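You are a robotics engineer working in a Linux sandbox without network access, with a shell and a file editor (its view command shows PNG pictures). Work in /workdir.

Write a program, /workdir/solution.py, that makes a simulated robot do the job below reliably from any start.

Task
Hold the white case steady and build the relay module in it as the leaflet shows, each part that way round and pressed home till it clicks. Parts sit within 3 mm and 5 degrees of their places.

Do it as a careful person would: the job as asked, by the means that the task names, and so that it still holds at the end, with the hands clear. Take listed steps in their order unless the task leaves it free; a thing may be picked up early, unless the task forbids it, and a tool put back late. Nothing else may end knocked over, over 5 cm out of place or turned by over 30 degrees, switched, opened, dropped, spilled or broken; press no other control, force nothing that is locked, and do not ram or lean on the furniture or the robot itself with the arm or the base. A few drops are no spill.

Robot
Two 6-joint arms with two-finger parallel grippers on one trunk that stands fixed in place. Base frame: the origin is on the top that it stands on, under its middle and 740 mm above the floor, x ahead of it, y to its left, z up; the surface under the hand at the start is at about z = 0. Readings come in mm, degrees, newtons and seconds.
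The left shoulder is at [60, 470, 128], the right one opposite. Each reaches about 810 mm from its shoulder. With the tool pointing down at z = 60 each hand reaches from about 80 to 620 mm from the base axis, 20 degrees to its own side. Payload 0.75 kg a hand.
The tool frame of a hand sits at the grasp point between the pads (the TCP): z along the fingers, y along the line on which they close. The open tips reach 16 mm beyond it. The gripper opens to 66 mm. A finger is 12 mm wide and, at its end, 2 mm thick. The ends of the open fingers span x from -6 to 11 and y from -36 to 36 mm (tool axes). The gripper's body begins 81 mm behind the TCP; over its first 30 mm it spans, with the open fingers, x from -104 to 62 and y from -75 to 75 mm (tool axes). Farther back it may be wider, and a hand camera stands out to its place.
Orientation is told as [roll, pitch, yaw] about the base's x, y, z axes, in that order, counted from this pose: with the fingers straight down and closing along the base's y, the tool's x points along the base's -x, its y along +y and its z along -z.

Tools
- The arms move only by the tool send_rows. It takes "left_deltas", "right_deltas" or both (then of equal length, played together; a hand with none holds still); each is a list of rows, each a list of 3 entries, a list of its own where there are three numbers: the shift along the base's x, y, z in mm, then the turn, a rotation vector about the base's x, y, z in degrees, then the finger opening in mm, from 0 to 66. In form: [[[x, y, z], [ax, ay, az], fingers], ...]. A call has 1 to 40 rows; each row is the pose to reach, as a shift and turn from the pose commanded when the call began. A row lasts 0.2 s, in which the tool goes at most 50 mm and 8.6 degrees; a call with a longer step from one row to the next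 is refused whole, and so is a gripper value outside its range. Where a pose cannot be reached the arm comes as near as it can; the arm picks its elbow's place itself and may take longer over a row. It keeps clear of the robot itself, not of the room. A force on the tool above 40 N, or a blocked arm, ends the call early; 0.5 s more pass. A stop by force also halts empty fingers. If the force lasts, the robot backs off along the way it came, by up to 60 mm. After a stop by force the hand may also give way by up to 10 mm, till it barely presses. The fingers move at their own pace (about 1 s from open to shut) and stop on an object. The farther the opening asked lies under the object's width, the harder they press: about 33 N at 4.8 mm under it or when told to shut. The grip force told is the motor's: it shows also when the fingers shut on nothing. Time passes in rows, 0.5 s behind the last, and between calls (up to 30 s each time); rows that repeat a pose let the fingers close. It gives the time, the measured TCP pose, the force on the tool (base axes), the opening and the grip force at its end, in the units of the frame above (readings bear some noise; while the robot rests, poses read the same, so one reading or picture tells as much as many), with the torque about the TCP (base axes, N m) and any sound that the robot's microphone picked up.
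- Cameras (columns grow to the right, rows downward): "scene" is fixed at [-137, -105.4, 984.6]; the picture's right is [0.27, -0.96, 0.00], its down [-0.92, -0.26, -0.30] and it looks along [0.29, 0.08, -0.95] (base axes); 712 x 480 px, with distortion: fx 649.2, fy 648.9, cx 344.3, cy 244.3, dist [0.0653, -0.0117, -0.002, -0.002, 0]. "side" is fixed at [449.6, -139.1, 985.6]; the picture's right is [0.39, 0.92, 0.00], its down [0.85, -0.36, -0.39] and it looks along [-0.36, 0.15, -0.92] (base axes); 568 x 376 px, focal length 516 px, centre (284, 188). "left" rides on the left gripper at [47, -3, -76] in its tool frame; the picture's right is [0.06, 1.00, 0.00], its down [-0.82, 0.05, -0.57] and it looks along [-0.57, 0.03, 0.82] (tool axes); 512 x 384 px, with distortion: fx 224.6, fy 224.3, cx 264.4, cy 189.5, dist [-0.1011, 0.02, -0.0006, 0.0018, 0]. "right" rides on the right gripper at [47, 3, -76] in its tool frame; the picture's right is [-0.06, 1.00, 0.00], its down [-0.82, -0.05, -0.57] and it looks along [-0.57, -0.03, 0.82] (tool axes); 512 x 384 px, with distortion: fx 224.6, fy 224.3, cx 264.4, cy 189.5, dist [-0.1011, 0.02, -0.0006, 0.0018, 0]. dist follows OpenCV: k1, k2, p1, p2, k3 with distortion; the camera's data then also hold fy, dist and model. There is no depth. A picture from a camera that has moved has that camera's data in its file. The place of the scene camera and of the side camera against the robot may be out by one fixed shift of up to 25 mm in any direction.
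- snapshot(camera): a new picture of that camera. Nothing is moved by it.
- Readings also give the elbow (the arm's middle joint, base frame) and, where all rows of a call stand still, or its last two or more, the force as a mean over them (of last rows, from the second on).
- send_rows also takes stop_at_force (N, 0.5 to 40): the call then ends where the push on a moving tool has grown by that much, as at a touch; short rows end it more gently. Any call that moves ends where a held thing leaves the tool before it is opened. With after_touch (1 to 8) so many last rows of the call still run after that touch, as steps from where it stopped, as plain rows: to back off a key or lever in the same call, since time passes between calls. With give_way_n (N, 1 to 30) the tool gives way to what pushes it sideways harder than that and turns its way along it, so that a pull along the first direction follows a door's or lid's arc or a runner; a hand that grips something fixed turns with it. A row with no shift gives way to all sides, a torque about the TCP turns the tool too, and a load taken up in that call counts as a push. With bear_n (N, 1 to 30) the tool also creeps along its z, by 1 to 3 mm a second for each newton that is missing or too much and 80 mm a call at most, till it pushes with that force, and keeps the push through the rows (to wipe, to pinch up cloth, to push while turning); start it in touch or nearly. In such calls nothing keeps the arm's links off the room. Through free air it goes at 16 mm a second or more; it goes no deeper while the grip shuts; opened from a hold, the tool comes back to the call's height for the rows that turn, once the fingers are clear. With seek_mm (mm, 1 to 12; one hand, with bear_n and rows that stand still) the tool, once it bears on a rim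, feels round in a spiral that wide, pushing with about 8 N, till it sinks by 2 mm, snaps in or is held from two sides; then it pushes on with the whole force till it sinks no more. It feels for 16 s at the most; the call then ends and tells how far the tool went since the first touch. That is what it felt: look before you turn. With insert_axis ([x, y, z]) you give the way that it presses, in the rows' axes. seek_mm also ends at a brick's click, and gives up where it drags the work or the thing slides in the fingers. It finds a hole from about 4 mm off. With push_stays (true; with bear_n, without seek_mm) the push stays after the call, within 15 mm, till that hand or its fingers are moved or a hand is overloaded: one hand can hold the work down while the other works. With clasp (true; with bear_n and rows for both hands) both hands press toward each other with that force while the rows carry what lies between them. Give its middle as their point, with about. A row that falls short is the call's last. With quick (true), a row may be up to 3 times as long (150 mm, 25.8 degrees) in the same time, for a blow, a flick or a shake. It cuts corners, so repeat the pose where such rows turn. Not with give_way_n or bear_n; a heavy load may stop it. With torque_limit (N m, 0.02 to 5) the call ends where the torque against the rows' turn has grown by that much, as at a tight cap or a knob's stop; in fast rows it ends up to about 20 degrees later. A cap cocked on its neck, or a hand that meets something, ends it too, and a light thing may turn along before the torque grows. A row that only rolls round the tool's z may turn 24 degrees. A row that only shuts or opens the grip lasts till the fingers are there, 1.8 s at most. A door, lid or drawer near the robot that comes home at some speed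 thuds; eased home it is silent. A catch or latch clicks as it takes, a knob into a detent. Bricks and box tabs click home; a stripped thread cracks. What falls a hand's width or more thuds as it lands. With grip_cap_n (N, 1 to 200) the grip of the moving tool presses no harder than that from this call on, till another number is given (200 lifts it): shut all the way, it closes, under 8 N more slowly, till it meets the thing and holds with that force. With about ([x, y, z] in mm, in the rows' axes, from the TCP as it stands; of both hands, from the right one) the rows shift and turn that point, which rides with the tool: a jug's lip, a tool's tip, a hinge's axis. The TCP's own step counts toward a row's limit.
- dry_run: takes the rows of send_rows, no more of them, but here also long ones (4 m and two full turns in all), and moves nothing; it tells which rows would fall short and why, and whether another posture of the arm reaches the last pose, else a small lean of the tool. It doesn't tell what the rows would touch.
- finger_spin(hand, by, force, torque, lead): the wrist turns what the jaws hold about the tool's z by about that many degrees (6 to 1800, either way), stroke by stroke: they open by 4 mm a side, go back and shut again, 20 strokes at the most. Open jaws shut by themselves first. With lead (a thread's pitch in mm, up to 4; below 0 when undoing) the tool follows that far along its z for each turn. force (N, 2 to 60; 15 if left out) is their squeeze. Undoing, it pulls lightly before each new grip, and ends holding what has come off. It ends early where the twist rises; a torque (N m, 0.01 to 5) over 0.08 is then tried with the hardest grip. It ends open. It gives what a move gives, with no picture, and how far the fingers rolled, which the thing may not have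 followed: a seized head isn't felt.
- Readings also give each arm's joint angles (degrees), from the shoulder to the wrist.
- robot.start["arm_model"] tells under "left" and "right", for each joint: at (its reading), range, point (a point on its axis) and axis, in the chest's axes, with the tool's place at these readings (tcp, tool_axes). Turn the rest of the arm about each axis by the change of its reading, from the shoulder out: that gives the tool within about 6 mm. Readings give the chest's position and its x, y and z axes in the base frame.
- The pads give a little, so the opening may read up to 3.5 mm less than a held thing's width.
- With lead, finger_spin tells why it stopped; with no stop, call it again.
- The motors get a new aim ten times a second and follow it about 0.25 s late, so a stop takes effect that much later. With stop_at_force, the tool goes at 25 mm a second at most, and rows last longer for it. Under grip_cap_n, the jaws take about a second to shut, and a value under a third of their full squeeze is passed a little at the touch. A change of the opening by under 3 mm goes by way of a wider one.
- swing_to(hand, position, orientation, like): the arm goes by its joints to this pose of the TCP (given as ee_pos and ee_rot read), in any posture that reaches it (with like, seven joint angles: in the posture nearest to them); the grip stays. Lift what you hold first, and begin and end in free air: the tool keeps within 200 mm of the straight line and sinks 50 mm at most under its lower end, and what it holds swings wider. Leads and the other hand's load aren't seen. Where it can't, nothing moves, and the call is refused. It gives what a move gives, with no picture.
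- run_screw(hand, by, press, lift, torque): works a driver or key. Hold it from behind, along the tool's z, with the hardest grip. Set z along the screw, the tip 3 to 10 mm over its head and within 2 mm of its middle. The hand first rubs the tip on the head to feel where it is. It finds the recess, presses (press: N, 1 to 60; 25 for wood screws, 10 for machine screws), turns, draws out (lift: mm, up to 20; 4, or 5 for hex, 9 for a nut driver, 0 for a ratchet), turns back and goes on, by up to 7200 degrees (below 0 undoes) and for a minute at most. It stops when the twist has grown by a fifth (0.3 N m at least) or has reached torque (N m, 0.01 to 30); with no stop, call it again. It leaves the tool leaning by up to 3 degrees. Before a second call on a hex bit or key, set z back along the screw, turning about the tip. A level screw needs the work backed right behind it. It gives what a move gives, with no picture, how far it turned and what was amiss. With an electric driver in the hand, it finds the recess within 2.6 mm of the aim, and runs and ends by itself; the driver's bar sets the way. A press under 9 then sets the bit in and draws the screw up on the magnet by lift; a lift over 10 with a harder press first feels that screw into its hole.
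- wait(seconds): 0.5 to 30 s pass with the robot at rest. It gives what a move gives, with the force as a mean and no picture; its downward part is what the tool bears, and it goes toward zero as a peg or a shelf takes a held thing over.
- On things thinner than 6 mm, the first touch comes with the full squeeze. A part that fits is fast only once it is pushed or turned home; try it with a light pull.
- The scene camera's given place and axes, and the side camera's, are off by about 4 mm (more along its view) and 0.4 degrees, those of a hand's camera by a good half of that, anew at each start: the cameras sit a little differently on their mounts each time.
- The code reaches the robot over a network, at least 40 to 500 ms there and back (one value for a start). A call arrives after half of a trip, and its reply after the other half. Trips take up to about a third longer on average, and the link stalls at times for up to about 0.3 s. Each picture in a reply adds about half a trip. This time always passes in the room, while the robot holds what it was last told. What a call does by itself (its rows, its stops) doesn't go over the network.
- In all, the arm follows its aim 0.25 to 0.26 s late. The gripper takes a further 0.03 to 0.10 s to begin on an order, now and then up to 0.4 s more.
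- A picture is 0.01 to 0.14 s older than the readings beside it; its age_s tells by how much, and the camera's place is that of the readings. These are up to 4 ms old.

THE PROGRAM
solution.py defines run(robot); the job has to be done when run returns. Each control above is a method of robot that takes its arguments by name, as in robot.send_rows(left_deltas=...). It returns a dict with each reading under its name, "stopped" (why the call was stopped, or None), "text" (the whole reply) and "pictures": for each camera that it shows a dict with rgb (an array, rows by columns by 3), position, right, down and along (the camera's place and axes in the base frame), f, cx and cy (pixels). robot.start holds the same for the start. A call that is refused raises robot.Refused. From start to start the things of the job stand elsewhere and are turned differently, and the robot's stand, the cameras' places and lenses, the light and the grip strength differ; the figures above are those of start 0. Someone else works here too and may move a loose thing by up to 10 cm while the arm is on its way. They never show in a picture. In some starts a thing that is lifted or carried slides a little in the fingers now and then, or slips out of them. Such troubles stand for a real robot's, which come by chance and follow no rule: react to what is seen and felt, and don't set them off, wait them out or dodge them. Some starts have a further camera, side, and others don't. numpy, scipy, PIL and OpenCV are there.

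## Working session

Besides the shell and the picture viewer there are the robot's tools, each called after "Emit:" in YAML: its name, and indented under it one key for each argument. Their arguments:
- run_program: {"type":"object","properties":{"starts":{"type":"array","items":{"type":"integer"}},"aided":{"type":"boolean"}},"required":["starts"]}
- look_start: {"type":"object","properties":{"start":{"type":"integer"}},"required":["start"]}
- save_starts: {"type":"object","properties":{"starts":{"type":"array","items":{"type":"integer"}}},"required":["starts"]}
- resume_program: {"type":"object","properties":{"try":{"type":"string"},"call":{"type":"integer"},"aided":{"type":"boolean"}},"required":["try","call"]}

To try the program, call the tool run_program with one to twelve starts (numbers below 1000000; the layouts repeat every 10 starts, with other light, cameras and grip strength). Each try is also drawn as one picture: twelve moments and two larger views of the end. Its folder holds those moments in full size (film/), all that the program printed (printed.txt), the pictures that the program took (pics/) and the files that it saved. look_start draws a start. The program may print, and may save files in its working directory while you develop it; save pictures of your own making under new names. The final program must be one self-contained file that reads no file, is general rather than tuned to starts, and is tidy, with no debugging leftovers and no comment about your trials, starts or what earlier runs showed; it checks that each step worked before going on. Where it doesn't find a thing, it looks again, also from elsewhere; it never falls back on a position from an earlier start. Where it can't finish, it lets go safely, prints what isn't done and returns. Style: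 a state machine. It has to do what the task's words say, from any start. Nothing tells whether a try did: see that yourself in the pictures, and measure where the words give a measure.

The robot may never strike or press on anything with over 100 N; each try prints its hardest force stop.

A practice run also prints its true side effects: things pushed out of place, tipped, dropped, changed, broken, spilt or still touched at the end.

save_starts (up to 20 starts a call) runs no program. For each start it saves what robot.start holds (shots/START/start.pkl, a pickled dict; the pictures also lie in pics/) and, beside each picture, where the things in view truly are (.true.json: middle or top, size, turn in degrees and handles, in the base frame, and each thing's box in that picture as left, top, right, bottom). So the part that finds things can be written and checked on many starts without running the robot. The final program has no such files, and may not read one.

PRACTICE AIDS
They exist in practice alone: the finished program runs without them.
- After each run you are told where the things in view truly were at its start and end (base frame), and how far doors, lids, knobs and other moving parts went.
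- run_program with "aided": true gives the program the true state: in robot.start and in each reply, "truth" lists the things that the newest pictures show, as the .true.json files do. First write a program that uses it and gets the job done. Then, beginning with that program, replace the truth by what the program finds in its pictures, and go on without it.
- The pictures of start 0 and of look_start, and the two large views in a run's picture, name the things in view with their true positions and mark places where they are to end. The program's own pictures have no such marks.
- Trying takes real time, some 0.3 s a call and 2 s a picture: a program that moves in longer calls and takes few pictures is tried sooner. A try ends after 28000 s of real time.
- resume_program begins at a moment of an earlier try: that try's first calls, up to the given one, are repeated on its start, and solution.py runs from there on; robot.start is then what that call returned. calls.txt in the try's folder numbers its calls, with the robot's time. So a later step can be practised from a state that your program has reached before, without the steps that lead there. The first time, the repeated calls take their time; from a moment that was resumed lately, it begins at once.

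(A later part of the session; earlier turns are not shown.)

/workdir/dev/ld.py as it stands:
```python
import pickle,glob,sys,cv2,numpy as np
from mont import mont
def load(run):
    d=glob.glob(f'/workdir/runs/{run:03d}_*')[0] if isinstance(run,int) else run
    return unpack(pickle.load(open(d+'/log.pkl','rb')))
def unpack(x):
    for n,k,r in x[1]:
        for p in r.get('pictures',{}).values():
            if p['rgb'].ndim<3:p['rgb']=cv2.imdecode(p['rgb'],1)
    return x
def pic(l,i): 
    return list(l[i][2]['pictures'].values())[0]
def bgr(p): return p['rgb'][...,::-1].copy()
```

Emit:
run_program:
  starts: [60,61,62,63,64,65,66,67,68,69]

```text
start 60: the program ran to its end; ended at 970 s after 713 calls; force stops 0; side effects: none; picture: runs/043_start60/film.png
truly, at the start (base frame, mm): white module case middle [167.0, 38.0, 7.0], turned -64.0 degrees; green relay board middle [55.0, 281.0, 28.0], turned -89.0 degrees; orange relay middle [203.0, -155.0, 21.0], turned -76.0 degrees; blue relay middle [227.0, -248.0, 21.0], turned -76.0 degrees; blue relay middle [215.0, -201.0, 21.0], turned -76.0 degrees; orange relay middle [238.0, -294.0, 21.0], turned -76.0 degrees; silver converter module middle [155.0, -208.0, 20.0], turned -76.0 degrees; red radio module middle [144.0, -165.0, 22.0], turned -76.0 degrees; yellow fuse middle [164.0, -245.0, 19.0], turned -76.0 degrees; grey module hood middle [224.0, 262.0, 24.0], turned -103.0 degrees; black display middle [179.0, -303.0, 15.0], turned -76.0 degrees; green terminal plug middle [-67.0, -113.0, 7.0], turned -80.0 degrees; green terminal plug middle [64.0, -202.0, 7.0], turned -64.0 degrees; green terminal plug middle [-2.0, -259.0, 7.0], turned 53.0 degrees; green terminal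 plug middle [-30.0, -343.0, 7.0], turned 121.0 degrees; leaflet middle [384.0, 120.0, 133.0], turned -90.0 degrees
truly, at the end (base frame, mm): white module case middle [178.0, 22.0, 7.0], turned -74.0 degrees; green relay board middle [178.0, 22.0, 24.0], turned -74.0 degrees; orange relay middle [161.0, 82.0, 28.0], turned -74.0 degrees; blue relay middle [170.0, 49.0, 29.0], turned -73.0 degrees; blue relay middle [166.0, 66.0, 28.0], turned -73.0 degrees; orange relay middle [175.0, 33.0, 28.0], turned -74.0 degrees; silver converter module middle [186.0, -4.0, 27.0], turned -74.0 degrees; red radio module middle [192.0, -22.0, 29.0], turned -73.0 degrees; yellow fuse middle [196.0, -39.0, 26.0], turned -74.0 degrees; grey module hood middle [178.0, 22.0, 34.0], turned -74.0 degrees; black display middle [188.0, -13.0, 61.0], turned -74.0 degrees; green terminal plug middle [143.0, -27.0, 22.0], turned -73.0 degrees; green terminal plug middle [234.0, 1.0, 22.0], turned 106.0 degrees; green terminal plug middle [122.0, 42.0, 22.0], turned -74.0 degrees; green terminal plug middle [214.0, 70.0, 22.0], turned 107.0 degrees; leaflet middle [384.0, 120.0, 133.0], turned -90.0 degrees
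ALIGN: the plug 1 would not line up
The module is built.
real 1444s cpu 61s

start 61: the program ran to its end; ended at 789 s after 550 calls; force stops 0; side effects: rm case is still touched; rm plug0 is still touched; picture: runs/043_start61/film.png
truly, at the start (base frame, mm): white module case middle [111.0, 19.0, 7.0], turned -93.0 degrees; green relay board middle [9.0, 252.0, 28.0], turned -63.0 degrees; orange relay middle [268.0, -165.0, 21.0], turned -114.0 degrees; blue relay middle [230.0, -253.0, 21.0], turned -114.0 degrees; blue relay middle [249.0, -209.0, 21.0], turned -114.0 degrees; orange relay middle [210.0, -297.0, 21.0], turned -114.0 degrees; silver converter module middle [197.0, -178.0, 20.0], turned -114.0 degrees; red radio module middle [215.0, -138.0, 22.0], turned -114.0 degrees; yellow fuse middle [182.0, -213.0, 19.0], turned -114.0 degrees; grey module hood middle [244.0, 174.0, 24.0], turned -58.0 degrees; black display middle [158.0, -268.0, 15.0], turned -114.0 degrees; green terminal plug middle [90.0, -140.0, 7.0], turned -64.0 degrees; green terminal plug middle [62.0, -232.0, 7.0], turned -96.0 degrees; green terminal plug middle [-9.0, -142.0, 7.0], turned 118.0 degrees; green terminal plug middle [65.0, -286.0, 7.0], turned 66.0 degrees; leaflet middle [455.0, -50.0, 133.0], turned -87.0 degrees
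truly, at the end (base frame, mm): white module case middle [181.0, 19.0, 7.0], turned -103.0 degrees; green relay board middle [181.0, 19.0, 24.0], turned -103.0 degrees; orange relay middle [196.0, 80.0, 28.0], turned -103.0 degrees; blue relay middle [188.0, 47.0, 28.0], turned -102.0 degrees; blue relay middle [192.0, 63.0, 28.0], turned -103.0 degrees; orange relay middle [184.0, 30.0, 28.0], turned -103.0 degrees; silver converter module middle [175.0, -8.0, 27.0], turned -103.0 degrees; red radio module middle [171.0, -26.0, 29.0], turned -103.0 degrees; yellow fuse middle [167.0, -43.0, 26.0], turned -103.0 degrees; grey module hood middle [181.0, 19.0, 34.0], turned -103.0 degrees; black display middle [173.0, -16.0, 61.0], turned -104.0 degrees; green terminal plug middle [132.0, 68.0, 22.0], turned -104.0 degrees; green terminal plug middle [62.0, -232.0, 7.0], turned -96.0 degrees; green terminal plug middle [-9.0, -142.0, 7.0], turned 118.0 degrees; green terminal plug middle [65.0, -286.0, 7.0], turned 66.0 degrees; plate rest middle [9.0, 252.0, 6.0], turned -63.0 degrees
FIND: the case is nowhere to be seen
ALIGN: the right arm was held up: out of reach
RECOVER: the right arm was held up: out of reach
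RECOVER: the right arm was held up: out of reach
RECOVER: the right arm was held up: out of reach
RECOVER: the right arm was held up: out of reach
RECOVER: the right arm was held up: out of reach
RECOVER: the right arm was held up: out of reach
RECOVER: the right arm was held up: out of reach
RECOVER: the right arm was held up: out of reach
RECOVER: the right arm was held up: out of reach
RECOVER: the right arm was held up: out of reach
RECOVER: the right arm was held up: out of reach
RECOVER: the right arm was held up: out of reach
RECOVER: the right arm was held up: out of reach
RECOVER: the right arm was held up: out of reach
Not done: front left plug, front right plug, back right plug, back left plug
real 1024s cpu 53s

start 62: the program ran to its end; ended at 1478 s after 1065 calls; force stops 0; side effects: none; picture: runs/043_start62/film.png
truly, at the start (base frame, mm): white module case middle [181.0, 22.0, 7.0], turned -56.0 degrees; green relay board middle [48.0, 278.0, 28.0], turned -118.0 degrees; orange relay middle [315.0, -244.0, 21.0], turned -125.0 degrees; blue relay middle [261.0, -323.0, 21.0], turned -125.0 degrees; blue relay middle [288.0, -283.0, 21.0], turned -125.0 degrees; orange relay middle [233.0, -362.0, 21.0], turned -125.0 degrees; silver converter module middle [243.0, -243.0, 20.0], turned -125.0 degrees; red radio module middle [268.0, -206.0, 22.0], turned -125.0 degrees; yellow fuse middle [222.0, -274.0, 19.0], turned -125.0 degrees; grey module hood middle [224.0, 274.0, 24.0], turned -69.0 degrees; black display middle [187.0, -323.0, 15.0], turned -125.0 degrees; green terminal plug middle [102.0, -156.0, 7.0], turned -121.0 degrees; green terminal plug middle [33.0, -155.0, 7.0], turned -121.0 degrees; green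 terminal plug middle [66.0, -216.0, 7.0], turned 101.0 degrees; green terminal plug middle [56.0, -278.0, 7.0], turned 55.0 degrees; leaflet middle [465.0, 107.0, 133.0], turned -106.0 degrees
truly, at the end (base frame, mm): white module case middle [196.0, -4.0, 7.0], turned -73.0 degrees; green relay board middle [196.0, -4.0, 24.0], turned -73.0 degrees; orange relay middle [177.0, 56.0, 28.0], turned -73.0 degrees; blue relay middle [187.0, 24.0, 29.0], turned -73.0 degrees; blue relay middle [182.0, 40.0, 28.0], turned -73.0 degrees; orange relay middle [192.0, 8.0, 29.0], turned -72.0 degrees; silver converter module middle [204.0, -29.0, 27.0], turned -73.0 degrees; red radio module middle [209.0, -48.0, 29.0], turned -73.0 degrees; yellow fuse middle [214.0, -64.0, 26.0], turned -73.0 degrees; grey module hood middle [196.0, -4.0, 34.0], turned -72.0 degrees; black display middle [206.0, -38.0, 61.0], turned -72.0 degrees; green terminal plug middle [252.0, -23.0, 22.0], turned 107.0 degrees; green terminal plug middle [139.0, 16.0, 22.0], turned -73.0 degrees; green terminal plug middle [161.0, -53.0, 22.0], turned -72.0 degrees; green terminal plug middle [56.0, -278.0, 7.0], turned 55.0 degrees; parts holder middle [249.0, -290.0, 6.0], turned -125.0 degrees
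PICK: the board is not where it was
PRESS: the plug 2 did not click home
PICK: the left arm cannot reach its goal
PRESS: the plug 3 did not click home
PRESS: the plug 3 did not click home
HOLD: the case is not where it was
HOLD: the case is not where it was
HOLD: the case is not where it was
HOLD: the case is not where it was
HOLD: the case is not where it was
HOLD: the case is not where it was
HOLD: the case is not where it was
HOLD: the case is not where it was
HOLD: the case is not where it was
HOLD: the case is not where it was
HOLD: the case is not where it was
Not done: back left plug
real 1810s cpu 107s

start 63: the program ran to its end; ended at 1312 s after 862 calls; force stops 0; side effects: none; picture: runs/043_start63/film.png
truly, at the start (base frame, mm): white module case middle [194.0, 22.0, 7.0], turned -101.0 degrees; green relay board middle [45.0, 249.0, 28.0], turned -95.0 degrees; orange relay middle [246.0, -148.0, 21.0], turned -68.0 degrees; blue relay middle [282.0, -238.0, 21.0], turned -68.0 degrees; blue relay middle [264.0, -193.0, 21.0], turned -68.0 degrees; orange relay middle [300.0, -282.0, 21.0], turned -68.0 degrees; silver converter module middle [205.0, -208.0, 20.0], turned -68.0 degrees; red radio module middle [189.0, -167.0, 22.0], turned -68.0 degrees; yellow fuse middle [220.0, -243.0, 19.0], turned -68.0 degrees; grey module hood middle [197.0, 290.0, 24.0], turned -122.0 degrees; black display middle [242.0, -299.0, 15.0], turned -68.0 degrees; green terminal plug middle [96.0, -48.0, 7.0], turned -71.0 degrees; green terminal plug middle [64.0, -191.0, 7.0], turned -108.0 degrees; green terminal plug middle [26.0, -252.0, 7.0], turned 74.0 degrees; green terminal plug middle [122.0, -367.0, 7.0], turned 80.0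 degrees; leaflet middle [491.0, 94.0, 133.0], turned -93.0 degrees
truly, at the end (base frame, mm): white module case middle [181.0, 61.0, 7.0], turned -115.0 degrees; green relay board middle [181.0, 61.0, 24.0], turned -115.0 degrees; orange relay middle [208.0, 118.0, 28.0], turned -115.0 degrees; blue relay middle [194.0, 87.0, 28.0], turned -115.0 degrees; blue relay middle [201.0, 102.0, 28.0], turned -115.0 degrees; orange relay middle [186.0, 71.0, 28.0], turned -115.0 degrees; silver converter module middle [170.0, 36.0, 27.0], turned -115.0 degrees; red radio module middle [162.0, 19.0, 29.0], turned -115.0 degrees; yellow fuse middle [155.0, 3.0, 27.0], turned -115.0 degrees; grey module hood middle [181.0, 61.0, 34.0], turned -115.0 degrees; black display middle [166.0, 28.0, 61.0], turned -116.0 degrees; green terminal plug middle [209.0, 7.0, 22.0], turned 65.0 degrees; green terminal plug middle [123.0, 48.0, 22.0], turned -114.0 degrees; green terminal plug middle [154.0, 114.0, 22.0], turned -115.0 degrees; green terminal plug middle [240.0, 73.0, 22.0], turned 65.0 degrees; parts holder middle [250.0, -225.0, 6.0], turned -69.0 degrees
PRESS: the plug 4 did not click home
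PRESS: the plug 4 did not click home
The module is built.
real 1836s cpu 69s

start 64: the program ran to its end; ended at 977 s after 688 calls; force stops 0; side effects: none; picture: runs/043_start64/film.png
truly, at the start (base frame, mm): white module case middle [156.0, 26.0, 7.0], turned -56.0 degrees; green relay board middle [-6.0, 260.0, 28.0], turned -69.0 degrees; orange relay middle [210.0, -179.0, 21.0], turned -79.0 degrees; blue relay middle [228.0, -273.0, 21.0], turned -79.0 degrees; blue relay middle [219.0, -226.0, 21.0], turned -79.0 degrees; orange relay middle [237.0, -320.0, 21.0], turned -79.0 degrees; silver converter module middle [158.0, -230.0, 20.0], turned -79.0 degrees; red radio module middle [150.0, -186.0, 22.0], turned -79.0 degrees; yellow fuse middle [165.0, -267.0, 19.0], turned -79.0 degrees; grey module hood middle [216.0, 321.0, 24.0], turned -109.0 degrees; black display middle [177.0, -326.0, 15.0], turned -79.0 degrees; green terminal plug middle [-14.0, -90.0, 7.0], turned -114.0 degrees; green terminal plug middle [20.0, -154.0, 7.0], turned -116.0 degrees; green terminal plug middle [-40.0, -235.0, 7.0], turned 71.0 degrees; green terminal plug middle [8.0, -229.0, 7.0], turned 117.0 degrees; leaflet middle [420.0, 60.0, 133.0], turned -97.0 degrees
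truly, at the end (base frame, mm): white module case middle [182.0, 9.0, 7.0], turned -77.0 degrees; green relay board middle [182.0, 9.0, 24.0], turned -77.0 degrees; orange relay middle [168.0, 70.0, 28.0], turned -78.0 degrees; blue relay middle [176.0, 37.0, 29.0], turned -77.0 degrees; blue relay middle [172.0, 53.0, 28.0], turned -77.0 degrees; orange relay middle [179.0, 20.0, 28.0], turned -77.0 degrees; silver converter module middle [188.0, -18.0, 27.0], turned -77.0 degrees; red radio module middle [192.0, -36.0, 29.0], turned -77.0 degrees; yellow fuse middle [196.0, -53.0, 26.0], turned -77.0 degrees; grey module hood middle [182.0, 9.0, 34.0], turned -77.0 degrees; black display middle [190.0, -27.0, 61.0], turned -77.0 degrees; green terminal plug middle [237.0, -16.0, 22.0], turned 103.0 degrees; green terminal plug middle [143.0, -37.0, 22.0], turned -77.0 degrees; green terminal plug middle [221.0, 54.0, 22.0], turned 103.0 degrees; green terminal plug middle [127.0, 33.0, 22.0], turned -78.0 degrees; parts holder middle [195.0, -258.0, 6.0], turned -79.0 degrees
The module is built.
real 1393s cpu 56s

start 65: the program ran to its end; ended at 1368 s after 967 calls; force stops 0; side effects: none; picture: runs/043_start65/film.png
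truly, at the start (base frame, mm): white module case middle [142.0, 18.0, 7.0], turned -109.0 degrees; green relay board middle [17.0, 268.0, 28.0], turned -78.0 degrees; orange relay middle [209.0, -173.0, 21.0], turned -99.0 degrees; blue relay middle [195.0, -268.0, 21.0], turned -99.0 degrees; blue relay middle [202.0, -220.0, 21.0], turned -99.0 degrees; orange relay middle [187.0, -315.0, 21.0], turned -99.0 degrees; silver converter module middle [144.0, -203.0, 20.0], turned -99.0 degrees; red radio module middle [151.0, -160.0, 22.0], turned -99.0 degrees; yellow fuse middle [138.0, -241.0, 19.0], turned -99.0 degrees; grey module hood middle [150.0, 275.0, 24.0], turned -103.0 degrees; black display middle [129.0, -300.0, 15.0], turned -99.0 degrees; green terminal plug middle [-26.0, -162.0, 7.0], turned -80.0 degrees; green terminal plug middle [17.0, -161.0, 7.0], turned -89.0 degrees; green terminal plug middle [-23.0, -214.0, 7.0], turned 75.0 degrees; green terminal plug middle [25.0, -211.0, 7.0], turned 109.0 degrees; leaflet middle [388.0, 60.0, 133.0], turned -82.0 degrees
truly, at the end (base frame, mm): white module case middle [165.0, 31.0, 7.0], turned -109.0 degrees; green relay board middle [165.0, 31.0, 24.0], turned -109.0 degrees; orange relay middle [185.0, 91.0, 28.0], turned -109.0 degrees; blue relay middle [175.0, 59.0, 28.0], turned -109.0 degrees; blue relay middle [180.0, 75.0, 28.0], turned -109.0 degrees; orange relay middle [169.0, 43.0, 28.0], turned -109.0 degrees; silver converter module middle [156.0, 6.0, 27.0], turned -109.0 degrees; red radio module middle [150.0, -12.0, 29.0], turned -109.0 degrees; yellow fuse middle [145.0, -28.0, 26.0], turned -109.0 degrees; grey module hood middle [165.0, 31.0, 34.0], turned -109.0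 degrees; black display middle [153.0, -3.0, 61.0], turned -109.0 degrees; green terminal plug middle [222.0, 50.0, 22.0], turned 71.0 degrees; green terminal plug middle [108.0, 13.0, 22.0], turned -109.0 degrees; green terminal plug middle [198.0, -18.0, 22.0], turned 71.0 degrees; green terminal plug middle [132.0, 81.0, 22.0], turned -110.0 degrees; parts holder middle [172.0, -241.0, 6.0], turned -99.0 degrees
ALIGN: the plug 1 would not line up
ALIGN: the plug 1 would not line up
PRESS: the plug 1 did not click home
PRESS: the plug 1 did not click home
ALIGN: the plug 1 would not line up
PICK: the plug 4 has moved
PICK: the plug 4 has moved
The module is built.
real 1925s cpu 75s

start 66: the program ran to its end; ended at 1774 s after 856 calls; force stops 0; side effects: none; picture: runs/043_start66/film.png
truly, at the start (base frame, mm): white module case middle [187.0, 30.0, 7.0], turned -67.0 degrees; green relay board middle [-15.0, 231.0, 28.0], turned -110.0 degrees; orange relay middle [266.0, -163.0, 21.0], turned -88.0 degrees; blue relay middle [269.0, -259.0, 21.0], turned -88.0 degrees; blue relay middle [267.0, -211.0, 21.0], turned -88.0 degrees; orange relay middle [270.0, -307.0, 21.0], turned -88.0 degrees; silver converter module middle [207.0, -205.0, 20.0], turned -88.0 degrees; red radio module middle [206.0, -161.0, 22.0], turned -88.0 degrees; yellow fuse middle [208.0, -243.0, 19.0], turned -88.0 degrees; grey module hood middle [196.0, 259.0, 24.0], turned -121.0 degrees; black display middle [210.0, -303.0, 15.0], turned -88.0 degrees; green terminal plug middle [89.0, -126.0, 7.0], turned -95.0 degrees; green terminal plug middle [42.0, -226.0, 7.0], turned -57.0 degrees; green terminal plug middle [7.0, -300.0, 7.0], turned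 81.0 degrees; green terminal plug middle [-43.0, -245.0, 7.0], turned 82.0 degrees; leaflet middle [445.0, -12.0, 133.0], turned -97.0 degrees
truly, at the end (base frame, mm): white module case middle [187.0, 31.0, 7.0], turned -66.0 degrees; green relay board middle [187.0, 31.0, 24.0], turned -66.0 degrees; orange relay middle [162.0, 89.0, 29.0], turned -66.0 degrees; blue relay middle [175.0, 58.0, 28.0], turned -65.0 degrees; blue relay middle [169.0, 74.0, 28.0], turned -66.0 degrees; orange relay middle [182.0, 42.0, 28.0], turned -66.0 degrees; silver converter module middle [198.0, 7.0, 27.0], turned -66.0 degrees; red radio module middle [205.0, -11.0, 29.0], turned -67.0 degrees; yellow fuse middle [212.0, -26.0, 27.0], turned -66.0 degrees; grey module hood middle [187.0, 31.0, 34.0], turned -66.0 degrees; black display middle [289.0, -230.0, 22.0], turned -83.0 degrees; green terminal plug middle [89.0, -126.0, 7.0], turned -95.0 degrees; green terminal plug middle [42.0, -226.0, 7.0], turned -57.0 degrees; green terminal plug middle [7.0, -300.0, 7.0], turned 81.0 degrees; green terminal plug middle [-43.0, -245.0, 7.0], turned 82.0 degrees; parts holder middle [241.0, -237.0, 6.0], turned -88.0 degrees
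  ! 382 ['stopped in row 9 (right hand): the held thing left the tool; the commanded pose is now the measured one']
ALIGN: the right arm was held up: stopped in row 9 (right hand): the held thing left the tool; the commanded pose is now the measured one
FIND: the display is nowhere to be seen
FIND: the display is nowhere to be seen
FIND: the display is nowhere to be seen
FIND: the display is nowhere to be seen
FIND: the display is nowhere to be seen
FIND: the display is nowhere to be seen
FIND: the display is nowhere to be seen
FIND: the display is nowhere to be seen
FIND: the display is nowhere to be seen
FIND: the display is nowhere to be seen
Not done: display, front left plug, front right plug, back right plug, back left plug
real 1703s cpu 220s

start 67: the program ran to its end; ended at 1219 s after 891 calls; force stops 1, the hardest at 40 N; side effects: none; picture: runs/043_start67/film.png
truly, at the start (base frame, mm): white module case middle [186.0, 52.0, 7.0], turned -104.0 degrees; green relay board middle [55.0, 269.0, 28.0], turned -105.0 degrees; orange relay middle [228.0, -158.0, 21.0], turned -93.0 degrees; blue relay middle [223.0, -254.0, 21.0], turned -93.0 degrees; blue relay middle [225.0, -206.0, 21.0], turned -93.0 degrees; orange relay middle [220.0, -302.0, 21.0], turned -93.0 degrees; silver converter module middle [166.0, -195.0, 20.0], turned -93.0 degrees; red radio module middle [168.0, -151.0, 22.0], turned -93.0 degrees; yellow fuse middle [164.0, -233.0, 19.0], turned -93.0 degrees; grey module hood middle [215.0, 304.0, 24.0], turned -112.0 degrees; black display middle [161.0, -293.0, 15.0], turned -93.0 degrees; green terminal plug middle [73.0, -49.0, 7.0], turned -82.0 degrees; green terminal plug middle [55.0,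 -133.0, 7.0], turned -63.0 degrees; green terminal plug middle [72.0, -283.0, 7.0], turned 78.0 degrees; green terminal plug middle [69.0, -201.0, 7.0], turned 122.0 degrees; leaflet middle [431.0, 11.0, 133.0], turned -105.0 degrees
truly, at the end (base frame, mm): white module case middle [174.0, 61.0, 7.0], turned -111.0 degrees; green relay board middle [174.0, 61.0, 24.0], turned -111.0 degrees; orange relay middle [196.0, 120.0, 28.0], turned -110.0 degrees; blue relay middle [184.0, 88.0, 28.0], turned -110.0 degrees; blue relay middle [190.0, 104.0, 28.0], turned -111.0 degrees; orange relay middle [179.0, 72.0, 28.0], turned -110.0 degrees; silver converter module middle [165.0, 36.0, 27.0], turned -111.0 degrees; red radio module middle [157.0, 18.0, 29.0], turned -111.0 degrees; yellow fuse middle [151.0, 2.0, 26.0], turned -111.0 degrees; grey module hood middle [174.0, 61.0, 34.0], turned -111.0 degrees; black display middle [161.0, 27.0, 61.0], turned -111.0 degrees; green terminal plug middle [116.0, 45.0, 22.0], turned -111.0 degrees; green terminal plug middle [205.0, 10.0, 22.0], turned 69.0 degrees; green terminal plug middle [231.0, 77.0, 22.0], turned 69.0 degrees; green terminal plug middle [142.0, 112.0, 22.0], turned -111.0 degrees; parts holder middle [197.0, -228.0, 6.0], turned -93.0 degrees
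  ! 338 ['stopped in row 7 (left hand): the force on the tool passed its limit at 40 N (the readings are from after the stop); the commanded pose is now the measured one']
ALIGN: the left arm was held up: stopped in row 7 (left hand): the force on the tool passed its limit at 40 N (the readings are from after the stop); the commanded pose is now the measured one
ALIGN: the left arm was held up: out of reach
RELAY: the right arm was held up: out of reach
PRESS: the plug 2 did not click home
The module is built.
real 1674s cpu 65s

start 68: the program ran to its end; ended at 992 s after 750 calls; force stops 0; side effects: none; picture: runs/043_start68/film.png
truly, at the start (base frame, mm): white module case middle [174.0, -5.0, 7.0], turned -90.0 degrees; green relay board middle [61.0, 297.0, 28.0], turned -71.0 degrees; orange relay middle [262.0, -177.0, 21.0], turned -87.0 degrees; blue relay middle [268.0, -272.0, 21.0], turned -87.0 degrees; blue relay middle [265.0, -224.0, 21.0], turned -87.0 degrees; orange relay middle [271.0, -320.0, 21.0], turned -87.0 degrees; silver converter module middle [204.0, -220.0, 20.0], turned -87.0 degrees; red radio module middle [202.0, -176.0, 22.0], turned -87.0 degrees; yellow fuse middle [207.0, -258.0, 19.0], turned -87.0 degrees; grey module hood middle [193.0, 270.0, 24.0], turned -103.0 degrees; black display middle [210.0, -318.0, 15.0], turned -87.0 degrees; green terminal plug middle [-9.0, -127.0, 7.0], turned -65.0 degrees; green terminal plug middle [79.0, -178.0, 7.0], turned -126.0 degrees; green terminal plug middle [18.0, -224.0, 7.0], turned 79.0 degrees; green terminal plug middle [4.0, -292.0, 7.0], turned 78.0 degrees; leaflet middle [486.0, 7.0, 133.0], turned -79.0 degrees
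truly, at the end (base frame, mm): white module case middle [183.0, 4.0, 7.0], turned -98.0 degrees; green relay board middle [183.0, 4.0, 24.0], turned -98.0 degrees; orange relay middle [192.0, 66.0, 28.0], turned -98.0 degrees; blue relay middle [187.0, 33.0, 28.0], turned -98.0 degrees; blue relay middle [189.0, 50.0, 28.0], turned -98.0 degrees; orange relay middle [185.0, 16.0, 28.0], turned -97.0 degrees; silver converter module middle [180.0, -23.0, 27.0], turned -98.0 degrees; red radio module middle [178.0, -42.0, 29.0], turned -97.0 degrees; yellow fuse middle [175.0, -59.0, 26.0], turned -98.0 degrees; grey module hood middle [183.0, 4.0, 34.0], turned -98.0 degrees; black display middle [179.0, -32.0, 61.0], turned -98.0 degrees; green terminal plug middle [236.0, 34.0, 22.0], turned 82.0 degrees; green terminal plug middle [131.0, -25.0, 22.0], turned -98.0 degrees; green terminal plug middle [141.0, 46.0, 22.0], turned -98.0 degrees; green terminal plug middle [226.0, -38.0, 22.0], turned 82.0 degrees; parts holder middle [238.0, -251.0, 6.0], turned -87.0 degrees
PRESS: the plug 3 did not click home
The module is built.
real 1441s cpu 57s

start 69: the program ran to its end; ended at 236 s after 88 calls; force stops 0; side effects: none; picture: runs/043_start69/film.png
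truly, at the start (base frame, mm): white module case middle [162.0, 31.0, 7.0], turned -122.0 degrees; green relay board middle [50.0, 249.0, 28.0], turned -98.0 degrees; orange relay middle [267.0, -208.0, 21.0], turned -99.0 degrees; blue relay middle [251.0, -302.0, 21.0], turned -99.0 degrees; blue relay middle [259.0, -255.0, 21.0], turned -99.0 degrees; orange relay middle [244.0, -350.0, 21.0], turned -99.0 degrees; silver converter module middle [201.0, -237.0, 20.0], turned -99.0 degrees; red radio module middle [208.0, -194.0, 22.0], turned -99.0 degrees; yellow fuse middle [195.0, -275.0, 19.0], turned -99.0 degrees; grey module hood middle [276.0, 300.0, 24.0], turned -79.0 degrees; black display middle [185.0, -334.0, 15.0], turned -99.0 degrees; green terminal plug middle [93.0, -120.0, 7.0], turned -98.0 degrees; green terminal plug middle [153.0, -136.0, 7.0], turned -73.0 degrees; green terminal plug middle [123.0, -206.0, 7.0], turned 103.0 degrees; green terminal plug middle [90.0, -254.0, 7.0], turned 70.0 degrees; leaflet middle [511.0, 85.0, 133.0], turned -87.0 degrees
truly, at the end (base frame, mm): white module case middle [162.0, 31.0, 7.0], turned -122.0 degrees; green relay board middle [50.0, 249.0, 28.0], turned -98.0 degrees; orange relay middle [267.0, -208.0, 21.0], turned -99.0 degrees; blue relay middle [251.0, -302.0, 21.0], turned -99.0 degrees; blue relay middle [259.0, -255.0, 21.0], turned -99.0 degrees; orange relay middle [244.0, -350.0, 21.0], turned -99.0 degrees; silver converter module middle [201.0, -237.0, 20.0], turned -99.0 degrees; red radio module middle [208.0, -194.0, 22.0], turned -99.0 degrees; yellow fuse middle [195.0, -275.0, 19.0], turned -99.0 degrees; grey module hood middle [276.0, 300.0, 24.0], turned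 -79.0 degrees; black display middle [185.0, -334.0, 15.0], turned -99.0 degrees; green terminal plug middle [93.0, -120.0, 7.0], turned -98.0 degrees; green terminal plug middle [153.0, -136.0, 7.0], turned -73.0 degrees; green terminal plug middle [123.0, -206.0, 7.0], turned 103.0 degrees; green terminal plug middle [90.0, -254.0, 7.0], turned 70.0 degrees; parts holder middle [228.0, -274.0, 6.0], turned -99.0 degrees
CHOOSE: there is no room to put the board in
CHOOSE: there is no room to put the board in
CHOOSE: there is no room to put the board in
CHOOSE: there is no room to put the board in
CHOOSE: there is no room to put the board in
CHOOSE: there is no room to put the board in
CHOOSE: there is no room to put the board in
CHOOSE: there is no room to put the board in
CHOOSE: there is no room to put the board in
CHOOSE: there is no room to put the board in
CHOOSE: there is no room to put the board in
Not done: board, orange relay 1, blue relay 1, blue relay 2, orange relay 2, converter, fuse, radio, hood, display, front left plug, front right plug, back right plug, back left plug
real 299s cpu 140s
```

```bash
cd /workdir; grep -v "^   see\|offset" runs/043_start69/trace.txt | cut -c1-330 | head -70
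```

```text
CK 6 (6) FIND board 5s
   rate 7 scene leaflet q 0.73 sup 0.82 at [508.  91.   7.] -87 tilt 1.8
   rate 7 scene leaflet q 0.34 sup 0.49 at [516. -27.   7.] -87 tilt 0.7
   rate 7 scene leaflet q 0.11 sup 0.16 at [253.  88.  -3.] -123 tilt 2.4
   rate 7 scene tray q 0.77 sup 0.86 at [ 221. -267.    1.] -100 tilt 0.7
   rate 7 scene tray q 0.10 sup 0.46 at [ 218. -268.    5.] 81 tilt 0.3
   rate 9 right tray q 0.78 sup 0.86 at [ 233. -279.    1.] -97 tilt 3.9
   rate 9 right tray q 0.11 sup 0.50 at [ 233. -278.    1.] 83 tilt 4.8
   rate 9 scene case q 0.69 sup 0.74 at [164.  34.  -4.] -122 tilt 0.8
   rate 9 scene case q 0.44 sup 0.72 at [163.  34.  -3.] 58 tilt 0.4
   rate 9 scene case q 0.15 sup 0.24 at [103.  21.   1.] -8 tilt 3.8
   rate 9 scene case q 0.14 sup 0.24 at [259. 366.   1.] -18 tilt 2.3
   rate 11 left case q 0.10 sup 0.15 at [135.   4.  -1.] 32 tilt 2.2
   rate 11 left case q 0.09 sup 0.14 at [179.  93.   3.] -88 tilt 1.2
   rate 11 left case q 0.00 sup 0.00 at [ 70. 158.  -0.] 14 tilt 0.0
   rate 11 left case q 0.13 sup 0.24 at [ 25. -39.  -4.] -65 tilt 3.2
   rate 11 left case q 0.09 sup 0.17 at [150.  81.   1.] -32 tilt 0.8
   rate 11 left case q 0.05 sup 0.10 at [219.  55.  -0.] 162 tilt 0.6
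   rate 13 left case q 0.66 sup 0.74 at [165.  39.  -0.] -122 tilt 1.6
   rate 13 left case q 0.66 sup 0.75 at [165.  39.   0.] 58 tilt 1.4
   rate 13 left case q 0.05 sup 0.08 at [174. 103.  -2.] -74 tilt 0.5
   rate 13 left case q 0.06 sup 0.10 at [239. 101.  -4.] 4 tilt 0.9
   rate 13 left case q 0.09 sup 0.14 at [89.  2. -3.] -2 tilt 1.4
   rate 13 scene board q 0.13 sup 0.27 at [ 55. 174.   1.] -75 tilt 1.9
   rate 13 scene board q 0.08 sup 0.15 at [163. 404.   9.] -107 tilt 0.7
   rate 13 scene board q 0.04 sup 0.22 at [130. 337.   5.] -108 tilt 0.6
   rate 13 scene board q 0.00 sup 0.00 at [ -46. -335.   12.] -89 tilt 0.0
   rate 15 left board q 0.00 sup 0.00 at [327.  86.  12.] -25 tilt 0.0
   rate 17 right board q 0.36 sup 0.68 at [ 139. -308.    8.] -24 tilt 2.6
   rate 17 right board q 0.50 sup 0.89 at [ 140. -309.   11.] 156 tilt 2.6
   rate 17 right board q 0.03 sup 0.06 at [332.   4.  17.] 71 tilt 1.2
   rate 17 scene hood q 0.70 sup 0.85 at [280. 300.  -2.] -79 tilt 0.3
   rate 17 scene hood q 0.33 sup 0.60 at [280. 300.  -1.] 102 tilt 0.7
   rate 17 scene hood q 0.14 sup 0.27 at [50. 66.  5.] 73 tilt 3.1
   rate 19 left hood q 0.86 sup 0.98 at [276. 301.   0.] -79 tilt 0.4
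   rate 19 left hood q 0.24 sup 0.46 at [276. 301.   0.] 101 tilt 1.2
   rate 19 left hood q 0.04 sup 0.08 at [276. 202.   4.] 69 tilt 1.0
   rate 19 left hood q 0.00 sup 0.00 at [204. 407.  -0.] 54 tilt 0.0
   rate 19 left hood q 0.00 sup 0.00 at [166. 356.  -0.] 52 tilt 0.0
   rate 19 scene plug 1 q 0.80 sup 0.87 at [  93. -117.   -1.] -97 tilt 0.1
   rate 19 scene plug 1 q 0.65 sup 0.76 at [  92. -117.   -0.] -7 tilt 0.4
   rate 19 scene plug 1 q 0.57 sup 0.66 at [  92. -117.   -2.] 83 tilt 0.3
   rate 19 scene plug 1 q 0.53 sup 0.63 at [  93. -118.   -2.] 173 tilt 0.2
   rate 19 scene plug 1 q 0.83 sup 0.92 at [ 124. -203.   -1.] 104 tilt 0.3
   rate 19 scene plug 1 q 0.53 sup 0.63 at [ 126. -205.    0.] -165 tilt 0.7
   rate 19 scene plug 1 q 0.61 sup 0.71 at [ 125. -204.    1.] -76 tilt 0.2
   rate 19 scene plug 1 q 0.51 sup 0.60 at [ 124. -203.    0.] 14 tilt 0.2
   rate 19 scene plug 1 q 0.50 sup 0.61 at [  91. -251.   -2.] -116 tilt 0.4
   rate 19 scene plug 1 q 0.34 sup 0.49 at [  89. -249.   -1.] -26 tilt 0.5
   rate 19 scene plug 1 q 0.71 sup 0.81 at [  90. -251.   -2.] 64 tilt 0.8
   rate 19 scene plug 1 q 0.31 sup 0.43 at [  95. -256.    2.] 154 tilt 0.5
   rate 19 scene plug 1 q 0.59 sup 0.67 at [ 154. -133.    0.] -64 tilt 0.8
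   rate 19 scene plug 1 q 0.67 sup 0.78 at [ 153. -133.   -2.] 26 tilt 0.6
   rate 19 scene plug 1 q 0.63 sup 0.72 at [ 152. -133.   -2.] 116 tilt 0.5
   rate 19 scene plug 1 q 0.55 sup 0.65 at [ 154. -133.   -1.] -153 tilt 0.2
   rate 19 scene plug 1 q 0.41 sup 0.50 at [ 127. -203.   -0.] -127 tilt 0.2
   rate 19 scene plug 1 q 0.32 sup 0.40 at [ 125. -201.   -0.] -36 tilt 0.2
   rate 19 scene plug 1 q 0.43 sup 0.53 at [ 124. -202.   -1.] 53 tilt 0.1
   rate 19 scene plug 1 q 0.42 sup 0.52 at [ 127. -205.   -2.] 144 tilt 0.1
   rate 19 scene plug 1 q 0.64 sup 0.73 at [  90. -118.    1.] 10 tilt 0.6
   rate 19 scene plug 1 q 0.53 sup 0.62 at [  90. -118.   -1.] 100 tilt 0.4
   rate 19 scene plug 1 q 0.52 sup 0.62 at [  92. -119.   -0.] -170 tilt 0.3
   rate 19 scene plug 1 q 0.54 sup 0.63 at [  92. -118.    2.] -80 tilt 1.1
   rate 19 scene plug 1 q 0.44 sup 0.53 at [ 151. -137.    2.] 147 tilt 0.6
   rate 19 scene plug 1 q 0.44 sup 0.53 at [ 151. -136.    2.] -123 tilt 0.2
   rate 19 scene plug 1 q 0.43 sup 0.50 at [ 149. -134.    3.] -33 tilt 0.7
   rate 19 scene plug 1 q 0.49 sup 0.57 at [ 149. -134.    2.] 57 tilt 0.1
   rate 21 right plug 1 q 0.78 sup 0.88 at [  92. -120.    1.] -91 tilt 0.8
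   rate 21 right plug 1 q 0.46 sup 0.58 at [  89. -118.   -1.] -1 tilt 0.5
   rate 21 right plug 1 q 0.63 sup 0.75 at [  92. -121.    1.] 89 tilt 0.4
```

View /workdir/runs/043_start69/film.png

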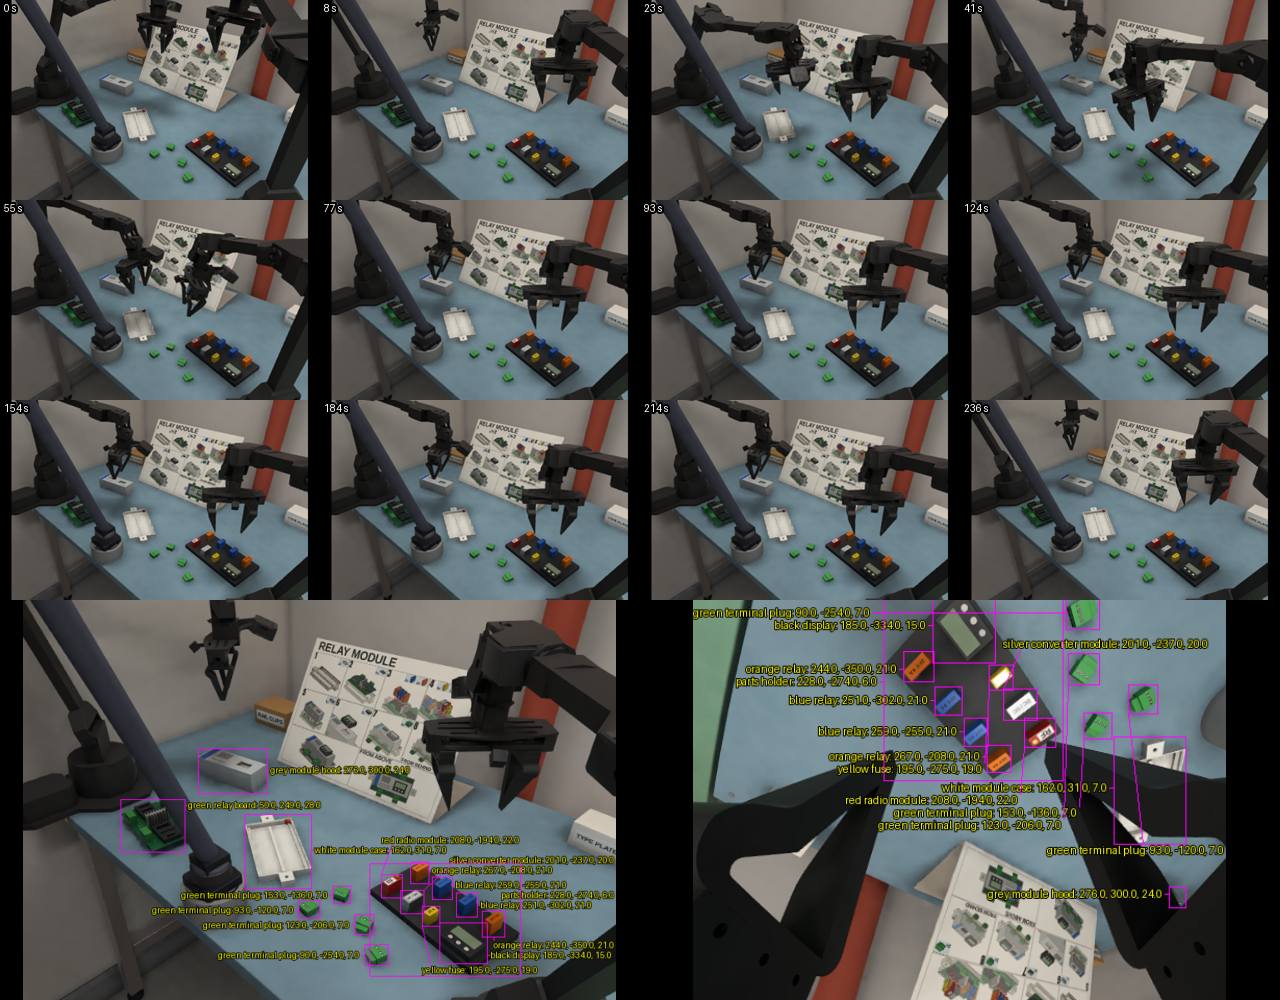

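```bash
cd /workdir/dev; cat sh.py; python sh.py 043_start69 7 11 13 15 17 19 sc=1 cols=3
```

```text
"""python sh.py run call... : overlays of the fits made in those pictures"""
from ld import *
import os
def sh(run,calls,sc=1.5,cols=3,crop=None,lines=True,out='a',gamma=.75):
    d=sorted(glob.glob(f'/workdir/runs/{run}*'))[0];s,l=load(d);N=pickle.load(open(d+'/notes.pkl','rb'));ims=[]
    for c in calls:
        o=cv2.resize((255*(bgr(pic(l,c-1))/255)**gamma).astype(np.uint8),None,fx=sc,fy=sc,interpolation=cv2.INTER_CUBIC)
        for n in N:
            if n.get('call')==c-1 and lines:
                for p,q,w in zip(n['a'].astype(float),n['b'].astype(float),n['w']):cv2.line(o,tuple(np.round(((p+.5)*sc-.5)*16).astype(int)),tuple(np.round(((q+.5)*sc-.5)*16).astype(int)),(0,255,255) if w>.45 else (0,0,255),1,cv2.LINE_AA,4)
        if crop:o=o[int(crop[1]*sc):int(crop[3]*sc),int(crop[0]*sc):int(crop[2]*sc)]
        ims.append(o)
    cv2.imwrite(f'/workdir/v/{out}.png',mont(ims,cols,1,calls))
if __name__=='__main__':
    kw=dict(a.split('=') for a in sys.argv[2:] if '=' in a)
    sh(sys.argv[1],[int(a) for a in sys.argv[2:] if '=' not in a],**{k:eval(v) for k,v in kw.items()})
```

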